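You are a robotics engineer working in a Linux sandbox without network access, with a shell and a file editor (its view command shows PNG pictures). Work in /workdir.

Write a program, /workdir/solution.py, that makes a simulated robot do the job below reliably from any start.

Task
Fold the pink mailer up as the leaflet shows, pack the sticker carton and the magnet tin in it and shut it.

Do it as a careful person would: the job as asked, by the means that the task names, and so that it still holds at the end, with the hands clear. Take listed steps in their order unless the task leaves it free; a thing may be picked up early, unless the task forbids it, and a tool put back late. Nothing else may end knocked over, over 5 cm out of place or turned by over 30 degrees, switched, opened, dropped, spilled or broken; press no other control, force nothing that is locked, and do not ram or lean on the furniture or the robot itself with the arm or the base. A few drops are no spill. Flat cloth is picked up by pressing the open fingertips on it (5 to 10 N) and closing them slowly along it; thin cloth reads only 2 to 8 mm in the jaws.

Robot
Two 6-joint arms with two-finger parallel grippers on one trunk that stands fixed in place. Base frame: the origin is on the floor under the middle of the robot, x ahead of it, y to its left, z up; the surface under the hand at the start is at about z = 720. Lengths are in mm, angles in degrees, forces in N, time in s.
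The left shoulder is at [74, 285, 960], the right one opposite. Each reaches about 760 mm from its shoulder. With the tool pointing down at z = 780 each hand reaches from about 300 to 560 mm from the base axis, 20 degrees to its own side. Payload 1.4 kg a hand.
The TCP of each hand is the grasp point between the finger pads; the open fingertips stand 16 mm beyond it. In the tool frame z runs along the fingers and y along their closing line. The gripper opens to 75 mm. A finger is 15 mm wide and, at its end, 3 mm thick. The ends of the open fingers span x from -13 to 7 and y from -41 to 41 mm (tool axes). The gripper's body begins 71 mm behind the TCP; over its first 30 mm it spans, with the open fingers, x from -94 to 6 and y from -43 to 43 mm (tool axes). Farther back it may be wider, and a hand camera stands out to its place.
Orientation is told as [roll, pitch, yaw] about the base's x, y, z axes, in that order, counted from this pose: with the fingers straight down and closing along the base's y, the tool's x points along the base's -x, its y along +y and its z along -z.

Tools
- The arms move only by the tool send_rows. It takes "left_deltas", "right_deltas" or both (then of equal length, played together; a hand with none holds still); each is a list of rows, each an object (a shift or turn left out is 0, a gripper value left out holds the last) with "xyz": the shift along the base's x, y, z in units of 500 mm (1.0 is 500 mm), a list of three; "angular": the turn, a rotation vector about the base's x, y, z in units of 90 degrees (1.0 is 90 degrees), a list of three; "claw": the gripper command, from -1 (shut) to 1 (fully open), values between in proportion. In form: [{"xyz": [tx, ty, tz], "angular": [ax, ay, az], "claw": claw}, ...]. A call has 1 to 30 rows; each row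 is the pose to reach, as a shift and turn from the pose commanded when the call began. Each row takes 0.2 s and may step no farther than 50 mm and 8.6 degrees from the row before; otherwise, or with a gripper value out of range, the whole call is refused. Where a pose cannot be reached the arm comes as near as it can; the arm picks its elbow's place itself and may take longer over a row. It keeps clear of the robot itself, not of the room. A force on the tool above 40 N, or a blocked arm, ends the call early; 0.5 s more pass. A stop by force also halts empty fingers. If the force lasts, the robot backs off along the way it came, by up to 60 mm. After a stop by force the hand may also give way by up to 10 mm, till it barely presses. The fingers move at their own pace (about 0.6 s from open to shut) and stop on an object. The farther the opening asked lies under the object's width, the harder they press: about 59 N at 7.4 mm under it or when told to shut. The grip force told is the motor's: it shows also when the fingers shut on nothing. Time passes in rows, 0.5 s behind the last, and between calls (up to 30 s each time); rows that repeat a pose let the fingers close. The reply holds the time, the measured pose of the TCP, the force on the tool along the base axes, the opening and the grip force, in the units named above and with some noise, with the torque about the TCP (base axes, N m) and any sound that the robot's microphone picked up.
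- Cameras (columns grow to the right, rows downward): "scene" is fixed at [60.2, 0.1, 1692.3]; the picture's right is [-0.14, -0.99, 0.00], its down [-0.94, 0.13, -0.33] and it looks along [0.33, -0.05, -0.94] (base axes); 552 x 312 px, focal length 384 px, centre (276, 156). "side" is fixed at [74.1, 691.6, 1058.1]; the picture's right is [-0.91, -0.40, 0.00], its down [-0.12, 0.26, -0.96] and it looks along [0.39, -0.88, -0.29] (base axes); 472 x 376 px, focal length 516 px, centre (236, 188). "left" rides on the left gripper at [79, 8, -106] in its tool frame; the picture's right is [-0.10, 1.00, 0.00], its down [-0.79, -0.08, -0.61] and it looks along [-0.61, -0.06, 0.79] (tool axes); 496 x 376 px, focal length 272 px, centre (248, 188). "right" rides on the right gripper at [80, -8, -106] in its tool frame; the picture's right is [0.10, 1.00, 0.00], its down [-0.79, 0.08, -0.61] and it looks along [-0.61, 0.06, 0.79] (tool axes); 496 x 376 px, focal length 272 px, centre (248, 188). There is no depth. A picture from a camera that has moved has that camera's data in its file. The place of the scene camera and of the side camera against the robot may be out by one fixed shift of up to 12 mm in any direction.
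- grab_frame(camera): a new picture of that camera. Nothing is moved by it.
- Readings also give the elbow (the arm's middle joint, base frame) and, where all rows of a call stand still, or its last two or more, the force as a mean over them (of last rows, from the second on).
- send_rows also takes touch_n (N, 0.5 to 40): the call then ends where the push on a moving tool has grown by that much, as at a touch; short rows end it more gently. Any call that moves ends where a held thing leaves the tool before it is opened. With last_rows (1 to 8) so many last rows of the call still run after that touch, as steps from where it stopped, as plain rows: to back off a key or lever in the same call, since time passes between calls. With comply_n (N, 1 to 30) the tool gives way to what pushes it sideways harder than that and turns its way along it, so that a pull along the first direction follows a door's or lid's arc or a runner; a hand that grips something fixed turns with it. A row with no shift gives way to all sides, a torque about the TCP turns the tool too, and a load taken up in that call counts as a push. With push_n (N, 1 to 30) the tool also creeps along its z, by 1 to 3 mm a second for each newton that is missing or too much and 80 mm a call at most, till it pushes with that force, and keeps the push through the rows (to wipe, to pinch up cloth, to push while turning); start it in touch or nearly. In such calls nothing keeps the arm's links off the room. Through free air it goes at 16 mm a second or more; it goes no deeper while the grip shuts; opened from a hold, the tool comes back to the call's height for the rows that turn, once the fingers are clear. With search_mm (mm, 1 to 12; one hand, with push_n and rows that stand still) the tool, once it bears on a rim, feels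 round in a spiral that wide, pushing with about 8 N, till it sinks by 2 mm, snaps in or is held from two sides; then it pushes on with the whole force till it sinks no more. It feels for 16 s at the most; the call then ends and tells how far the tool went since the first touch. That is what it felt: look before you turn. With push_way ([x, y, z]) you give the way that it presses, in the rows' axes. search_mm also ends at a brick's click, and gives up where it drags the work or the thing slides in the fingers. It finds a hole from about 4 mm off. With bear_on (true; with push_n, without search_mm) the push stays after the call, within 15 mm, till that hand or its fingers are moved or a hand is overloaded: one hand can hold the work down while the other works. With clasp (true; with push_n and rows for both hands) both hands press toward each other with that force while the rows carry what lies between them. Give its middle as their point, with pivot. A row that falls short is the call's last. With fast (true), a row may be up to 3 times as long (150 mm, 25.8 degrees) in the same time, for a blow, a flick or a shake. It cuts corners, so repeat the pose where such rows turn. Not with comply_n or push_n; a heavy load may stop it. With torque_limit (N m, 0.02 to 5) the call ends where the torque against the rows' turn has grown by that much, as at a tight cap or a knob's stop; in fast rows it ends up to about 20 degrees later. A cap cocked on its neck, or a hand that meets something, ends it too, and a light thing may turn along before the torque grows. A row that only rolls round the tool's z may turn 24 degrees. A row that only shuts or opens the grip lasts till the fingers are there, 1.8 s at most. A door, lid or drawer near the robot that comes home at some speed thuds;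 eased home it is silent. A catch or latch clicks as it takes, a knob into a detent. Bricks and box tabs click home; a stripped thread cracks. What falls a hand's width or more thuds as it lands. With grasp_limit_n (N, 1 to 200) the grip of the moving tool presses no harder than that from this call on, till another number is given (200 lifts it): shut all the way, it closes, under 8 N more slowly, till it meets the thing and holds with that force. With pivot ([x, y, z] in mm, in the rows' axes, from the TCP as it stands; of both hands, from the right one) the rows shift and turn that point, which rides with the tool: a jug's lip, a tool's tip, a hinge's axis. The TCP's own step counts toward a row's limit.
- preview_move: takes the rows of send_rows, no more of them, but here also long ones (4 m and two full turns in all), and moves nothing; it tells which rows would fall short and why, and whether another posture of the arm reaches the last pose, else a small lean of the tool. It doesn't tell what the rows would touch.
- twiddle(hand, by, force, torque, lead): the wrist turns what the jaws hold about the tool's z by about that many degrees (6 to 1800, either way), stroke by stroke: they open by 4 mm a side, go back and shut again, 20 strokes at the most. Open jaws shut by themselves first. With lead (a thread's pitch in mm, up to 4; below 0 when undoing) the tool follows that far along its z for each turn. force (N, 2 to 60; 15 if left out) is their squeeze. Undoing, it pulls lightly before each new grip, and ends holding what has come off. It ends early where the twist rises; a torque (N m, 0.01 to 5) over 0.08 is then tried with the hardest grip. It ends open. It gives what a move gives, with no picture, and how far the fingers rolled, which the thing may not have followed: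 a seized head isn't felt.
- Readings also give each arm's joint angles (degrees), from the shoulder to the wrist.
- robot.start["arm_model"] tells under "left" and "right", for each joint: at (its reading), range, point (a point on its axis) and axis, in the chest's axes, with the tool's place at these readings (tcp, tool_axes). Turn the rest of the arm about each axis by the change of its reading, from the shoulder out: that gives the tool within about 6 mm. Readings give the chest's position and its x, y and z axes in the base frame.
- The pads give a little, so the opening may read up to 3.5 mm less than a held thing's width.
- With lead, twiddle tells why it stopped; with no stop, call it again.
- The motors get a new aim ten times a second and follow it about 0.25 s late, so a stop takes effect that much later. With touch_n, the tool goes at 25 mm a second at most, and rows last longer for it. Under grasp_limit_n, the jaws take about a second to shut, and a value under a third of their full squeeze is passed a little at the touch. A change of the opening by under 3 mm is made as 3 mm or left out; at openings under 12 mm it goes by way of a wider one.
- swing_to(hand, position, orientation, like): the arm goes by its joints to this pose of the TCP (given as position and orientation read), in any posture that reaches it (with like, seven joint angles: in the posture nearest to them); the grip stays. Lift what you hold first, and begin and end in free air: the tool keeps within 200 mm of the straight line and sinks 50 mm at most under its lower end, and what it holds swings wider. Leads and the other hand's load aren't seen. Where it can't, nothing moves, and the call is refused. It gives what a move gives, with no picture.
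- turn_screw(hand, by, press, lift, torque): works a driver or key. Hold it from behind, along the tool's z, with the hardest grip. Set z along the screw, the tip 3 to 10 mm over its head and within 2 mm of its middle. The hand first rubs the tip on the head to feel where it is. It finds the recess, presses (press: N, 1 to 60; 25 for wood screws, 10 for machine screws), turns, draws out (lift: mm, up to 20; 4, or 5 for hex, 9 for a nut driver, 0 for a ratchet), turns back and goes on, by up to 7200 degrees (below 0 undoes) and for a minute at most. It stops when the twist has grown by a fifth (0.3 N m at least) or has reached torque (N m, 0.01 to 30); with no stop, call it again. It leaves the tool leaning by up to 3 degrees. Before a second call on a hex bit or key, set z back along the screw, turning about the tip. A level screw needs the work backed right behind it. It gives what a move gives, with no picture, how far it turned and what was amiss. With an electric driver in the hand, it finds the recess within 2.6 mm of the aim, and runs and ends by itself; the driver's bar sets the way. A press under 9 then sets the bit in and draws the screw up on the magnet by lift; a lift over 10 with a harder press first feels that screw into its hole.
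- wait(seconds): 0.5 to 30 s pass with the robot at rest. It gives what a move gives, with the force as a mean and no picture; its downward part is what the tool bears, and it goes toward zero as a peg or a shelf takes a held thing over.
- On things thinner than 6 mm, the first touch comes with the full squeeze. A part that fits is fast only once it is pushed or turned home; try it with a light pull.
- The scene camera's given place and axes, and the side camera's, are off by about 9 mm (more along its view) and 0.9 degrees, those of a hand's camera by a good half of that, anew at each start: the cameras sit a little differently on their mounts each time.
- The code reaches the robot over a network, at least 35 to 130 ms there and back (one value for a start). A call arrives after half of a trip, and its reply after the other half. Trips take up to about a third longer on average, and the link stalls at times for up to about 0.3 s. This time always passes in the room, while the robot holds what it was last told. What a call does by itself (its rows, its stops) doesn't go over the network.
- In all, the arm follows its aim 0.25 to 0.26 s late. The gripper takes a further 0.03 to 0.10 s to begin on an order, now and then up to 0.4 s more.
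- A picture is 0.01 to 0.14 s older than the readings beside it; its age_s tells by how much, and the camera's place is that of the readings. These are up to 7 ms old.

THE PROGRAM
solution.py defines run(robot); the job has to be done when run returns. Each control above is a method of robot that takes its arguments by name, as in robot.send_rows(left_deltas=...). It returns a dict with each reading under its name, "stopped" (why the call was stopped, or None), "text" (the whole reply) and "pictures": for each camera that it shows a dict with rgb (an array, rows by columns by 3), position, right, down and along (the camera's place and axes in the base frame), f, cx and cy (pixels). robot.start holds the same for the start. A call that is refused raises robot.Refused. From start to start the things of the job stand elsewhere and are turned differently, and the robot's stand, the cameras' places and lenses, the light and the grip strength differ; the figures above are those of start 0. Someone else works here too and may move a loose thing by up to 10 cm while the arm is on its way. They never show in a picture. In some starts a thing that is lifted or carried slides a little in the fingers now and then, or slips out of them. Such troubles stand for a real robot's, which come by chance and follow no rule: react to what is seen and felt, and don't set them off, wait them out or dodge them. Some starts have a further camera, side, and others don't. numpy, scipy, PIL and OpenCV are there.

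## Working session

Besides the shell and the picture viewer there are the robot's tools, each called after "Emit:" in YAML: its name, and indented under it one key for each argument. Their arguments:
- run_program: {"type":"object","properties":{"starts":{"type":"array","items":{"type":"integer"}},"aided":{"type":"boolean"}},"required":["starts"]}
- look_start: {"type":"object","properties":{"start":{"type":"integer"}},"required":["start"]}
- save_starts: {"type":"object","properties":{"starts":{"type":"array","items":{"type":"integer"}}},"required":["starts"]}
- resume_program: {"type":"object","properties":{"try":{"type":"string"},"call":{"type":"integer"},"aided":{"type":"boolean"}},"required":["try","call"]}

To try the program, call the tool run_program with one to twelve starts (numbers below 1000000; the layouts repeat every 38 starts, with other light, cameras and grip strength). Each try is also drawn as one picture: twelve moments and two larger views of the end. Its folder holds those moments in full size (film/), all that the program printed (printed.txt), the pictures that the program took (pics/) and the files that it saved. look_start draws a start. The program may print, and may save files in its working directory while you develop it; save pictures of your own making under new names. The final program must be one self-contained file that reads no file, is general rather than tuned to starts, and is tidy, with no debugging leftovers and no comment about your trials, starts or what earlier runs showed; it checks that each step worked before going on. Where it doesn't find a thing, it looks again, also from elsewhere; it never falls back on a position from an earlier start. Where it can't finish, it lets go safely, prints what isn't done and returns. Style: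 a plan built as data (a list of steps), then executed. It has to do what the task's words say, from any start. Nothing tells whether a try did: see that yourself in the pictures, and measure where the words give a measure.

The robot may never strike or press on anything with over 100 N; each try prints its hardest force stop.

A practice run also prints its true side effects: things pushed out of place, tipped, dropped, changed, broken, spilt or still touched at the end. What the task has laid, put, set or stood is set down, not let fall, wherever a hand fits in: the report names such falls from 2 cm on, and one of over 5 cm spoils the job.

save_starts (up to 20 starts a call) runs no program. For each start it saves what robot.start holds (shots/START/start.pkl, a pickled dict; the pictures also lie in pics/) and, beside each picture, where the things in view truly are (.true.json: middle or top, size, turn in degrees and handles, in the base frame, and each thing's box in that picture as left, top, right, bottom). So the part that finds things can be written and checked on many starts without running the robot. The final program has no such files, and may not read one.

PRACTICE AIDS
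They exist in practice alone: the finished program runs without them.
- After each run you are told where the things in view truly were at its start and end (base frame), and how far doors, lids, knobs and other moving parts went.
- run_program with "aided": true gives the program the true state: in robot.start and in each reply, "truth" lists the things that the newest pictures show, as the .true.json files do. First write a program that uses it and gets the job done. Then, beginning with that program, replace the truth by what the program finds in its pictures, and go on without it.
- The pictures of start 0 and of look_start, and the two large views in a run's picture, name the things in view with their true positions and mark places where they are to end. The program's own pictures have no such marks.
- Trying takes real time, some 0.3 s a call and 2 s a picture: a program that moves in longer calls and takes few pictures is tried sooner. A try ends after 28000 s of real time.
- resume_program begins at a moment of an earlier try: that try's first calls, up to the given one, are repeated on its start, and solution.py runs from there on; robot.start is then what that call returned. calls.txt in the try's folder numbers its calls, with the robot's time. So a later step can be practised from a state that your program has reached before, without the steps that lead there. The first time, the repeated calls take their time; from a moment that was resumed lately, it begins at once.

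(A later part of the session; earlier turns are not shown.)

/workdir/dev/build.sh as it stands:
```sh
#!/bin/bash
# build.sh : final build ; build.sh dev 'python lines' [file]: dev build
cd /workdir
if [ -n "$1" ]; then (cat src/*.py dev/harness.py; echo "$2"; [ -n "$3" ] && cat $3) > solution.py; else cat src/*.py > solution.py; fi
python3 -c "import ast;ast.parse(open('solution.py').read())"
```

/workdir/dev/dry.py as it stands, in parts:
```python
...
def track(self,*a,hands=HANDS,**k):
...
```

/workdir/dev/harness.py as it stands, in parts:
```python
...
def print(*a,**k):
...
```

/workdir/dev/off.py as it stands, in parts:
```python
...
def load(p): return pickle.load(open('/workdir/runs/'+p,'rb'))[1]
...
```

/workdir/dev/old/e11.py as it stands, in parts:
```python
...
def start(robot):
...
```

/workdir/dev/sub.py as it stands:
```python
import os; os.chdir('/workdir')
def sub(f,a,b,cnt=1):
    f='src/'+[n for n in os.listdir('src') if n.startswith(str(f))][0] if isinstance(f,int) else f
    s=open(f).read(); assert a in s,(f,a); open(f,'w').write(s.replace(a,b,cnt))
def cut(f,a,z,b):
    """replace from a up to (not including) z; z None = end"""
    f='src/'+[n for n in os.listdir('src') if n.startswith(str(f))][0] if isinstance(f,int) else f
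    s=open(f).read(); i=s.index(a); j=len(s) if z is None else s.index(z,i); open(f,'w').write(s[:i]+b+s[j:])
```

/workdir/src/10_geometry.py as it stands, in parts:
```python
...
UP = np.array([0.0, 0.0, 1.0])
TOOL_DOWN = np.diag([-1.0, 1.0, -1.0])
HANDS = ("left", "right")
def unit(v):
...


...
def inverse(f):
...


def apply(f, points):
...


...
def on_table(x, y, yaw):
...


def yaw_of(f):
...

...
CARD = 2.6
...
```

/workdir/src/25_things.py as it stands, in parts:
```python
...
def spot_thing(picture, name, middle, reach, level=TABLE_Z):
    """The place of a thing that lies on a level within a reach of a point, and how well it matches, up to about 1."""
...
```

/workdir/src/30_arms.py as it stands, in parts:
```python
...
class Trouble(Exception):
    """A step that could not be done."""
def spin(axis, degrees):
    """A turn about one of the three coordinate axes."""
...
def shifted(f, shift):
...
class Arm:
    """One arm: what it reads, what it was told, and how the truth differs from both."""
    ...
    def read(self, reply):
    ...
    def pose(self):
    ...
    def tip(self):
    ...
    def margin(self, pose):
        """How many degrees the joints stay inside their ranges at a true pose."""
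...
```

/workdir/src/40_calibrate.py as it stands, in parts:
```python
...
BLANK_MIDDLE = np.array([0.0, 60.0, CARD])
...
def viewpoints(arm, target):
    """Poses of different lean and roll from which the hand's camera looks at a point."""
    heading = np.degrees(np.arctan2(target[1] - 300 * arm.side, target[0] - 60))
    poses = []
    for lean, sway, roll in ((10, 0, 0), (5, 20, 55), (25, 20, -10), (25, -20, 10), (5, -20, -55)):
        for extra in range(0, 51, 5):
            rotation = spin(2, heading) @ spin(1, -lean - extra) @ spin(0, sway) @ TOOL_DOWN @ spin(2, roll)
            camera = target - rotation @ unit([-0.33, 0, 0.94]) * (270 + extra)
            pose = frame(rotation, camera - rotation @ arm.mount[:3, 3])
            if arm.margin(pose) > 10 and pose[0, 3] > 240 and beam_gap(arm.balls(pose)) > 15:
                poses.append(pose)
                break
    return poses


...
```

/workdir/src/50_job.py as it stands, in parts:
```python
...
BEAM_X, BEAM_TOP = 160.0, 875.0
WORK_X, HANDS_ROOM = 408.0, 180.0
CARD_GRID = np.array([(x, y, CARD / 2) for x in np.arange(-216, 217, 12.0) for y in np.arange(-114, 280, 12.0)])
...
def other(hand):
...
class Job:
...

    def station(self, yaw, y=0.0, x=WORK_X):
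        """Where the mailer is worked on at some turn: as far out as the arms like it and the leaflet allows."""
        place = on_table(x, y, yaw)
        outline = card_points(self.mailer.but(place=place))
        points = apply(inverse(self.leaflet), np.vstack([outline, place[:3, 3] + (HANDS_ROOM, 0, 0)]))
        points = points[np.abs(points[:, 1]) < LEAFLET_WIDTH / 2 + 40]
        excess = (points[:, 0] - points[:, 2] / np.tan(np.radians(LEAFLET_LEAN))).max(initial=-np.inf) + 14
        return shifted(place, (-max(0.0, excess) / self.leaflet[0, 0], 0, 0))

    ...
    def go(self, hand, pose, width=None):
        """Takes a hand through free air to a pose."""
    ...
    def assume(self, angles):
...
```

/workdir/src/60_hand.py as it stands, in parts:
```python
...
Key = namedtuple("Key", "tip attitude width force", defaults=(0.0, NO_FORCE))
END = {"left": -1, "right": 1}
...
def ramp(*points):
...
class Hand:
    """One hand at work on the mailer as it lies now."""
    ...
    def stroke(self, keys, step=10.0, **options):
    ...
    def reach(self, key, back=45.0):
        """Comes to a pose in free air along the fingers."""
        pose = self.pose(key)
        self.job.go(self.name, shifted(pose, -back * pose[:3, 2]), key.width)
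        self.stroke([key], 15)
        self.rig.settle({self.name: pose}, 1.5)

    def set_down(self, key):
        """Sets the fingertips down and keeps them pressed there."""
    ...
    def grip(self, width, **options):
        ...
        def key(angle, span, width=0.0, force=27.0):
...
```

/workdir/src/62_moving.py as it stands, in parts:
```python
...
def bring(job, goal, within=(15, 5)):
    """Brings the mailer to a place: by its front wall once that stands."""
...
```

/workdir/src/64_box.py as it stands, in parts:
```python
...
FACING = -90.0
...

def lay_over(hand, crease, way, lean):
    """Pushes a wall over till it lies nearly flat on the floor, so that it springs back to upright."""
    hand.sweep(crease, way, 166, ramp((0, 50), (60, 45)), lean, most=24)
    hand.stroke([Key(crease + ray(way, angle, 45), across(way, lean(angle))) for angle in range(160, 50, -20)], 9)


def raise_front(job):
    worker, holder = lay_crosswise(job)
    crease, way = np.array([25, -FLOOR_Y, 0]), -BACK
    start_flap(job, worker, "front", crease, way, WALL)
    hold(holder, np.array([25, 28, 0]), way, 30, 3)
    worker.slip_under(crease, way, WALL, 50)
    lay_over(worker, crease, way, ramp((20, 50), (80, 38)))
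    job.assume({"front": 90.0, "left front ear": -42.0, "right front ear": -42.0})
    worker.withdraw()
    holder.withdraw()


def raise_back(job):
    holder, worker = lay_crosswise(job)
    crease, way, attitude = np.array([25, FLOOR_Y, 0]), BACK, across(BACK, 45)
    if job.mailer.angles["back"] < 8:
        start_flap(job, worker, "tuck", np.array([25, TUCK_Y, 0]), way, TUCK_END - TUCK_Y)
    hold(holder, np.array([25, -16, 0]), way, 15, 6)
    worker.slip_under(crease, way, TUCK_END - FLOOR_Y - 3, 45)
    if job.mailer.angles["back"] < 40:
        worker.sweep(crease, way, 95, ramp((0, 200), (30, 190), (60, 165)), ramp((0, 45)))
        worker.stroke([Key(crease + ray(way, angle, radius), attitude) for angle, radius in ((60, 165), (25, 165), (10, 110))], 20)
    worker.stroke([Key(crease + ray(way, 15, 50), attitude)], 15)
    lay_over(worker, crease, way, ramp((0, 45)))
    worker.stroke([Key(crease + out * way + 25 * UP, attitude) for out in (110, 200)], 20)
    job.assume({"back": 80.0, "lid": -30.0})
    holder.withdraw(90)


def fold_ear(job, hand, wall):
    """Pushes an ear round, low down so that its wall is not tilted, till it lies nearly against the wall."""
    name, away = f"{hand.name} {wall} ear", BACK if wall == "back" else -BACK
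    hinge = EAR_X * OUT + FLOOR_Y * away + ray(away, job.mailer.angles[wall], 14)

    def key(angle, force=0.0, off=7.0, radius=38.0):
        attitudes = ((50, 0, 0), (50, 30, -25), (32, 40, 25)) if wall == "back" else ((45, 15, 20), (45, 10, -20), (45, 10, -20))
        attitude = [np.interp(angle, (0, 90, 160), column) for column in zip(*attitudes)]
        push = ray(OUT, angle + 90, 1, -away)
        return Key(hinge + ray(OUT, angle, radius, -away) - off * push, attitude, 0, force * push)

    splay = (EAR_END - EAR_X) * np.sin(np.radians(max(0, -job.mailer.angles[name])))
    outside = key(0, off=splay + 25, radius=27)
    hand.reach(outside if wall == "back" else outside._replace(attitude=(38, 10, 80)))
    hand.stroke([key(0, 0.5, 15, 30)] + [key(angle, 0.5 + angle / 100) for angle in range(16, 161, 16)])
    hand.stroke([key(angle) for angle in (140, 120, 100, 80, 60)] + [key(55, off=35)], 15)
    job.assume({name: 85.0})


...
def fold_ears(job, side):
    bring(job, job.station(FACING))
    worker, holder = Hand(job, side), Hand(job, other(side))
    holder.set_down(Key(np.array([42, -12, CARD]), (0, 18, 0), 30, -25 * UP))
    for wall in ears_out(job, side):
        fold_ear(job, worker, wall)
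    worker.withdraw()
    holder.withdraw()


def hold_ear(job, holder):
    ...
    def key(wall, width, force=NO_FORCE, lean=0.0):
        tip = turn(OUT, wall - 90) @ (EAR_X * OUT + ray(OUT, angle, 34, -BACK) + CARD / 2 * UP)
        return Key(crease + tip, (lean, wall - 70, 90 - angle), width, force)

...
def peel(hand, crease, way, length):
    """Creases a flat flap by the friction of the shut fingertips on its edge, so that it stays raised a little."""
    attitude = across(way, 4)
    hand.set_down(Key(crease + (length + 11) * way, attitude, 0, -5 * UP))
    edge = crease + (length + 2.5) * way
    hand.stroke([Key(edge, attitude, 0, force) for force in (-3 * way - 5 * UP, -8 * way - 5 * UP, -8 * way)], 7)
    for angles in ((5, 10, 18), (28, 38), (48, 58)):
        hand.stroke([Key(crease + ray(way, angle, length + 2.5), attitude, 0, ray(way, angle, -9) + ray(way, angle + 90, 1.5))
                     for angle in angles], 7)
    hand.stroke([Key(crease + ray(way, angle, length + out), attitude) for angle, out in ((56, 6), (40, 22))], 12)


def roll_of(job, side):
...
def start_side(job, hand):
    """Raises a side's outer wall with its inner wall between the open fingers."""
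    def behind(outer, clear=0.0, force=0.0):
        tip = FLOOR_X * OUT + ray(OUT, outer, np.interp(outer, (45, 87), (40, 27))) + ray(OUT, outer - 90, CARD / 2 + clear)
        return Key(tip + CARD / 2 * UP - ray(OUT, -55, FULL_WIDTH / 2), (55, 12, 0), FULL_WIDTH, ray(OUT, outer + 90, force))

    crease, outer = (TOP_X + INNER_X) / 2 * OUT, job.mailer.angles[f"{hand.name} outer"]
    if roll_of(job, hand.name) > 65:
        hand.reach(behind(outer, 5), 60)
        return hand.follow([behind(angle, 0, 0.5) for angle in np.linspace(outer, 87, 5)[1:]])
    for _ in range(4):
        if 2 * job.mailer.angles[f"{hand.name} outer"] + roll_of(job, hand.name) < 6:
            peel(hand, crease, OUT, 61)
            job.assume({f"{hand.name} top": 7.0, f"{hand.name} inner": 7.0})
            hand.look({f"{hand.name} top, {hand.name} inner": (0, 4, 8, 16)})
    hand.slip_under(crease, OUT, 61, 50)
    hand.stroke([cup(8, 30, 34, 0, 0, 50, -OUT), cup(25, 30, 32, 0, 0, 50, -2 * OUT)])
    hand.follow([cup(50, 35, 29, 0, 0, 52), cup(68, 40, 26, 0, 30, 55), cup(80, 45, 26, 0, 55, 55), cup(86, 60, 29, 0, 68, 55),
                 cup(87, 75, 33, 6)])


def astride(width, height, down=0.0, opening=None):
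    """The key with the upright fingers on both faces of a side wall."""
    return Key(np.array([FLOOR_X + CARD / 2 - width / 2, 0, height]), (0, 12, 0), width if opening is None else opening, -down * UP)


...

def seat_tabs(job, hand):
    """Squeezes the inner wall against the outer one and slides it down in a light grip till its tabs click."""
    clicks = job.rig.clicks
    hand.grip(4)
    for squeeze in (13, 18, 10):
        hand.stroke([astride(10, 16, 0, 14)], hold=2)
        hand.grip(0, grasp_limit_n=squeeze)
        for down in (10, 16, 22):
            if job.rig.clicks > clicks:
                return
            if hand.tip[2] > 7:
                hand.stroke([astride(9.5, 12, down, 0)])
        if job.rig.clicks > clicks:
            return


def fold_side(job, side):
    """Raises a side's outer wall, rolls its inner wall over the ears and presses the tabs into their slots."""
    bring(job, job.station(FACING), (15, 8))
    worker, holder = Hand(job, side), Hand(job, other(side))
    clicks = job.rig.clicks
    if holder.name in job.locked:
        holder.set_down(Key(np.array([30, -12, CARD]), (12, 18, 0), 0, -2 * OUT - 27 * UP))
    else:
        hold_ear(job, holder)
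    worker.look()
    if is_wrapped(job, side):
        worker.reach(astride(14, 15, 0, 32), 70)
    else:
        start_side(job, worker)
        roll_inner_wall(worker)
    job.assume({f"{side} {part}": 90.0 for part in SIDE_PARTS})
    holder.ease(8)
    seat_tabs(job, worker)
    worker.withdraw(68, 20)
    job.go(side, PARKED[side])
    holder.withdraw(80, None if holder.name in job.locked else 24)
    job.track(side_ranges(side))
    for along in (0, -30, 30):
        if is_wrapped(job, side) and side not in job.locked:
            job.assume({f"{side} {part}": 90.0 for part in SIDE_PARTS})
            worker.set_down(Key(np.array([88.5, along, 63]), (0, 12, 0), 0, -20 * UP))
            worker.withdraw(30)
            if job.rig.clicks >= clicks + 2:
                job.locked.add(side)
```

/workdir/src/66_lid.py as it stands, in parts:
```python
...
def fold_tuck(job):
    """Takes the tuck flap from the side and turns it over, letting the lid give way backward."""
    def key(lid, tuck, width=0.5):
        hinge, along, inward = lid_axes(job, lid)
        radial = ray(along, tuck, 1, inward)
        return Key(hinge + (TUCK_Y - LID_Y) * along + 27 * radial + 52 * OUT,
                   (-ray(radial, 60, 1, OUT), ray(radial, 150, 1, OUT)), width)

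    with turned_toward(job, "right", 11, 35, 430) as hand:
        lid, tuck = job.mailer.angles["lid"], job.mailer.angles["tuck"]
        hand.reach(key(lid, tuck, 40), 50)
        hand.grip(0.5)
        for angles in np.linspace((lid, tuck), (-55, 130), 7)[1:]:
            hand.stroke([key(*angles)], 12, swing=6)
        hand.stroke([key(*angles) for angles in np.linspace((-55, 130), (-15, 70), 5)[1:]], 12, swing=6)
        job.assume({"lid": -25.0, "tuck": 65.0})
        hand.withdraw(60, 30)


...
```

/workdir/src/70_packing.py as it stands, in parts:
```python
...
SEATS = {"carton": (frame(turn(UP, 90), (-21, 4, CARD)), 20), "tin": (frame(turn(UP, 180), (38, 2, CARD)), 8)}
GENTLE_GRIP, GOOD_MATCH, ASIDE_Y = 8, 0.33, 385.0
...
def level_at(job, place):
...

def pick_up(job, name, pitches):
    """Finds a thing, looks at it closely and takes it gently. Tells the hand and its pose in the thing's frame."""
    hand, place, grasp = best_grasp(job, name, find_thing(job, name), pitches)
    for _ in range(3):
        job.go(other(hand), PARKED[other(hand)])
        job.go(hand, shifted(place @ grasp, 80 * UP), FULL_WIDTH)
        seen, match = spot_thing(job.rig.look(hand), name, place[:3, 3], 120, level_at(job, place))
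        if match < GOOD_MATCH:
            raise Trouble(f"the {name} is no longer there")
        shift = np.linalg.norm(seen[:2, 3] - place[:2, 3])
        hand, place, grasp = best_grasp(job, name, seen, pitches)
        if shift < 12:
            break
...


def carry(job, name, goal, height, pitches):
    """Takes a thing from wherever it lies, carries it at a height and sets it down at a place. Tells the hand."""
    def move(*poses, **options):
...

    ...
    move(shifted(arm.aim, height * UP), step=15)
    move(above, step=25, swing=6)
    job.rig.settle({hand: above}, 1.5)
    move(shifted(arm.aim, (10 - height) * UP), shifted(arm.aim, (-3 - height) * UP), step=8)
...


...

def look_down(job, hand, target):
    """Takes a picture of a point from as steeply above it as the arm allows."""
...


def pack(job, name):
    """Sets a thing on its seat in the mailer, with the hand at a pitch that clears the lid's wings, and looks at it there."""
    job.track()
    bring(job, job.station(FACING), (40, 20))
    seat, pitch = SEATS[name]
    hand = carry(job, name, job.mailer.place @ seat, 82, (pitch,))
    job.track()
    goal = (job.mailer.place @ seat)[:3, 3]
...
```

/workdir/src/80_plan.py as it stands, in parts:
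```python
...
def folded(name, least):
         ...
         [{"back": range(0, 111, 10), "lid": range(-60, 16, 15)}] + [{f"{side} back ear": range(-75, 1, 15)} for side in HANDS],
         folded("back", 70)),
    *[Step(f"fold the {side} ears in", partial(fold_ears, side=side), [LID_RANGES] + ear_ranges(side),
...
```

```bash
cd /workdir; cat > v/p.py <<'EOF'
exec(open('/workdir/dev/sub.py').read())
# back wall
sub(64,'''def lay_over(hand, crease, way, lean):''','''def lay_over(hand, crease, way, radius, lean):''')
sub(64,'''ramp((0, 50), (60, 45)), lean, most=24)''','''ramp((0, 50), (60, radius)), lean, most=24)''')
sub(64,'''lay_over(worker, crease, way, ramp((20, 50), (80, 38)))''','''lay_over(worker, crease, way, 45, ramp((20, 50), (80, 38)))''')
sub(64,'''lay_over(worker, crease, way, ramp((0, 45)))''','''lay_over(worker, crease, way, 50, ramp((0, 45)))''')
sub(64,'''job.assume({"back": 80.0, "lid": -30.0})''','''job.assume({"back": 86.0, "lid": -36.0, "left back ear": -40.0, "right back ear": -40.0})''')
sub(80,'folded("back", 70)','folded("back", 78)')
sub(64,'(lean, wall - 70, 90 - angle)','(lean, max(wall - 70, 0), 90 - angle)')
# ears
sub(64,'''    bring(job, job.station(FACING))
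    worker, holder = Hand(job, side), Hand(job, other(side))
    holder.set_down(Key(np.array([42''','''    bring(job, job.station(FACING, room=(218, -200 * END[side], 55)), (9, 5))
    worker, holder = Hand(job, side), Hand(job, other(side))
    holder.set_down(Key(np.array([42''')
sub(64,'off=splay + 25','off=splay + 20')
sub(50,'WORK_X, HANDS_ROOM = 408.0, 180.0','WORK_X, HANDS_ROOM = 408.0, (180, 0, 0)')
sub(50,'def station(self, yaw, y=0.0, x=WORK_X):','def station(self, yaw, y=0.0, x=WORK_X, room=HANDS_ROOM):')
sub(50,'place[:3, 3] + (HANDS_ROOM, 0, 0)','place[:3, 3] + room')
# peel, tabs
sub(64,'(28, 38), (48, 58))','(28, 38), (45, 52))')
sub(64,'((56, 6), (40, 22))','((50, 6), (36, 22))')
sub(64,'roll_of(job, hand.name) < 6:','roll_of(job, hand.name) < 5:')
sub(64,'def astride(width, height, down=0.0, opening=None):','def astride(width, height, down=0.0, opening=None, pitch=12.0):')
sub(64,'''height]), (0, 12, 0), width if opening is None else opening, -down * UP)''','''height]), (0, pitch, 0), width if opening is None else opening,
               -down * UP)''')
cut(64,'def seat_tabs','def fold_side','''def seat_tabs(job, hand):
    """Squeezes the inner wall against the outer one and works it down in a light grip till its tabs click."""
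    clicks = job.rig.clicks
    hand.grip(4)
    for squeeze in (14, 20, 17):
        hand.stroke([astride(10, 17, 0, 14)], hold=2)
        hand.grip(0, grasp_limit_n=squeeze)
        for down, pitches in ((12, (12,)), (21, (12,)), (27, (12, 21, 3, 12)), (27, (21, 3, 21, 3, 12))):
            if job.rig.clicks == clicks and hand.tip[2] > 6:
                hand.stroke([astride(9.5, 12, down, 0, pitch) for pitch in pitches], swing=6)
        if job.rig.clicks > clicks:
            return


''')
# tuck, reach
sub(66,'"right", 11, 35, 430','"right", 13, 30, 420')
sub(60,'''        self.job.go(self.name, shifted(pose, -back * pose[:3, 2]), key.width)''','''        starts = [shifted(pose, -share * back * pose[:3, 2]) for share in (1, 0.8, 0.6)]
        self.job.go(self.name, max(starts, key=lambda start: min(self.arm.margin(start), 3)), key.width)''')
# carry
sub(70,'def carry(job, name, goal, height, pitches):','def carry(job, name, goal, height, pitches, detour=lambda start: []):')
sub(70,'''    move(above, step=25, swing=6)
''','''    move(*[shifted(above, point - goal[:3, 3]) for point in detour(arm.tip)], above, step=25, swing=6)
''')
sub(70,'''    job.track()
    bring(job, job.station(FACING), (40, 20))
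    seat, pitch = SEATS[name]
    hand = carry(job, name, job.mailer.place @ seat, 82, (pitch,))
''','''    def before_the_wings(start):
        along = np.clip(apply(inverse(job.mailer.place), start)[0], -190, 190)
        return apply(job.mailer.place, [(along, -35, CARD), (seat[0, 3], -35, CARD)])

    job.track()
    bring(job, job.station(FACING), (40, 20))
    seat, pitch = SEATS[name]
    hand = carry(job, name, job.mailer.place @ seat, 82, (pitch,), before_the_wings)
''')
sub(70,'''        if match < GOOD_MATCH:
            raise Trouble(f"the {name} is no longer there")''','''        if match < GOOD_MATCH:
            seen, match = spot_thing(look_down(job, hand, place[:3, 3]), name, place[:3, 3], 120, level_at(job, place))
        if match < GOOD_MATCH:
            raise Trouble(f"the {name} is no longer there")''')
s=open('src/70_packing.py').read(); i=s.index('def look_down'); j=s.index('def pack('); ld=s[i:j]; s=s[:i]+s[j:]; k=s.index('def pick_up'); open('src/70_packing.py','w').write(s[:k]+ld+s[k:])
EOF
python3 v/p.py; (python3 dev/dry.py $(seq 0 18) > v/d1.txt &  python3 dev/dry.py $(seq 19 37) > v/d2.txt; wait); cat v/d1.txt v/d2.txt | grep -v "x 408.0 408.0 $" | cut -c1-250 | head -40
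```

```text
1 t=744 calls 449 x 403.0 403.0 beam fold_ears/withdraw -0
  few views left 3
  few views left 3
  few views left 3
```

```bash
cd /workdir; grep -A1 "few views" v/d1.txt v/d2.txt | cut -c1-40; cat > v/p.py <<'EOF'
exec(open('/workdir/dev/sub.py').read())
sub(40,'''        for extra in range(0, 51, 5):
            rotation = spin(2, heading) @ spin(1, -lean - extra) @ spin(0, sway) @ TOOL_DOWN @ spin(2, roll)
            camera = target - rotation @ unit([-0.33, 0, 0.94]) * (270 + extra)''','''        for stretch, extra in itertools.product((1, 3), range(0, 51, 5)):
            rotation = spin(2, heading) @ spin(1, -lean - extra) @ spin(0, sway) @ TOOL_DOWN @ spin(2, roll)
            camera = target - rotation @ unit([-0.33, 0, 0.94]) * (270 + stretch * extra)''')
EOF
python3 v/p.py; cat > v/vp.py <<'EOF'
exec(open('/workdir/dev/off.py').read())
import json
for n in range(38):
    st=pickle.load(open(f'/workdir/shots/{n}/start.pkl','rb'))
    T={t['name']:t for t in json.load(open(f'/workdir/shots/{n}/pics/000_scene.true.json'))['things']}
    P=on_table(*T['pink mailer']['centre'][:2],T['pink mailer']['yaw'])
    print(n,[len(viewpoints(Arm(h,st),apply(P,BLANK_MIDDLE))) for h in HANDS],P[:2,3].astype(int),int(yaw_of(P)),'side' in st['pictures'],end='; ')
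EOF
python3 v/vp.py; dev/build.sh dev 'CHEAT=False'
```

```text
v/d2.txt:  few views left 3
v/d2.txt-20 t=726 calls 438 x 408.0 408.
--
v/d2.txt:  few views left 3
v/d2.txt-31 t=727 calls 438 x 408.0 408.
--
v/d2.txt:  few views left 3
v/d2.txt-33 t=723 calls 438 x 408.0 408.
0 [4, 4] [ 371 -136] -17 True; 1 [4, 4] [293 -98] -81 True; 2 [5, 5] [ 404 -142] -93 True; 3 [5, 5] [448  67] -108 True; 4 [5, 5] [ 465 -100] -89 True; 5 [5, 5] [362 -28] -56 True; 6 [5, 5] [359  61] -115 True; 7 [5, 5] [372  89] -128 True; 8 [4, 4] [ 316 -126] -56 True; 9 [5, 5] [396 -15] -117 True; 10 [5, 5] [ 448 -149] -99 True; 11 [4, 4] [332  65] 176 True; 12 [5, 5] [ 402 -155] -159 True; 13 [4, 4] [293 -42] -68 True; 14 [5, 5] [455 -87] -104 True; 15 [5, 5] [444 112] -121 True; 16 [5, 5] [382  79] -129 True; 17 [5, 5] [470 -65] -115 True; 18 [5, 5] [ 396 -197] -84 True; 19 [5, 5] [436 -38] -84 True; 20 [4, 4] [ 278 -112] -94 True; 21 [5, 5] [ 448 -194] -107 True; 22 [5, 5] [427  -3] -49 True; 23 [4, 4] [ 336 -145] -94 True; 24 [4, 4] [320  -9] -87 True; 25 [5, 5] [ 426 -136] -125 True; 26 [5, 5] [468  32] -127 True; 27 [5, 5] [460 -35] -48 True; 28 [5, 5] [469 -82] 17 True; 29 [5, 5] [437 -25] -75 True; 30 [4, 4] [308 -44] -108 True; 31 [4, 4] [ 292 -237] -68 True; 32 [5, 5] [367 -36] -74 True; 33 [4, 4] [ 371 -144] 143 True; 34 [5, 5] [ 451 -116] -106 True; 35 [5, 5] [ 472 -175] -5 True; 36 [5, 5] [430  68] -174 True; 37 [4, 4] [408  34] 128 True; 
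```

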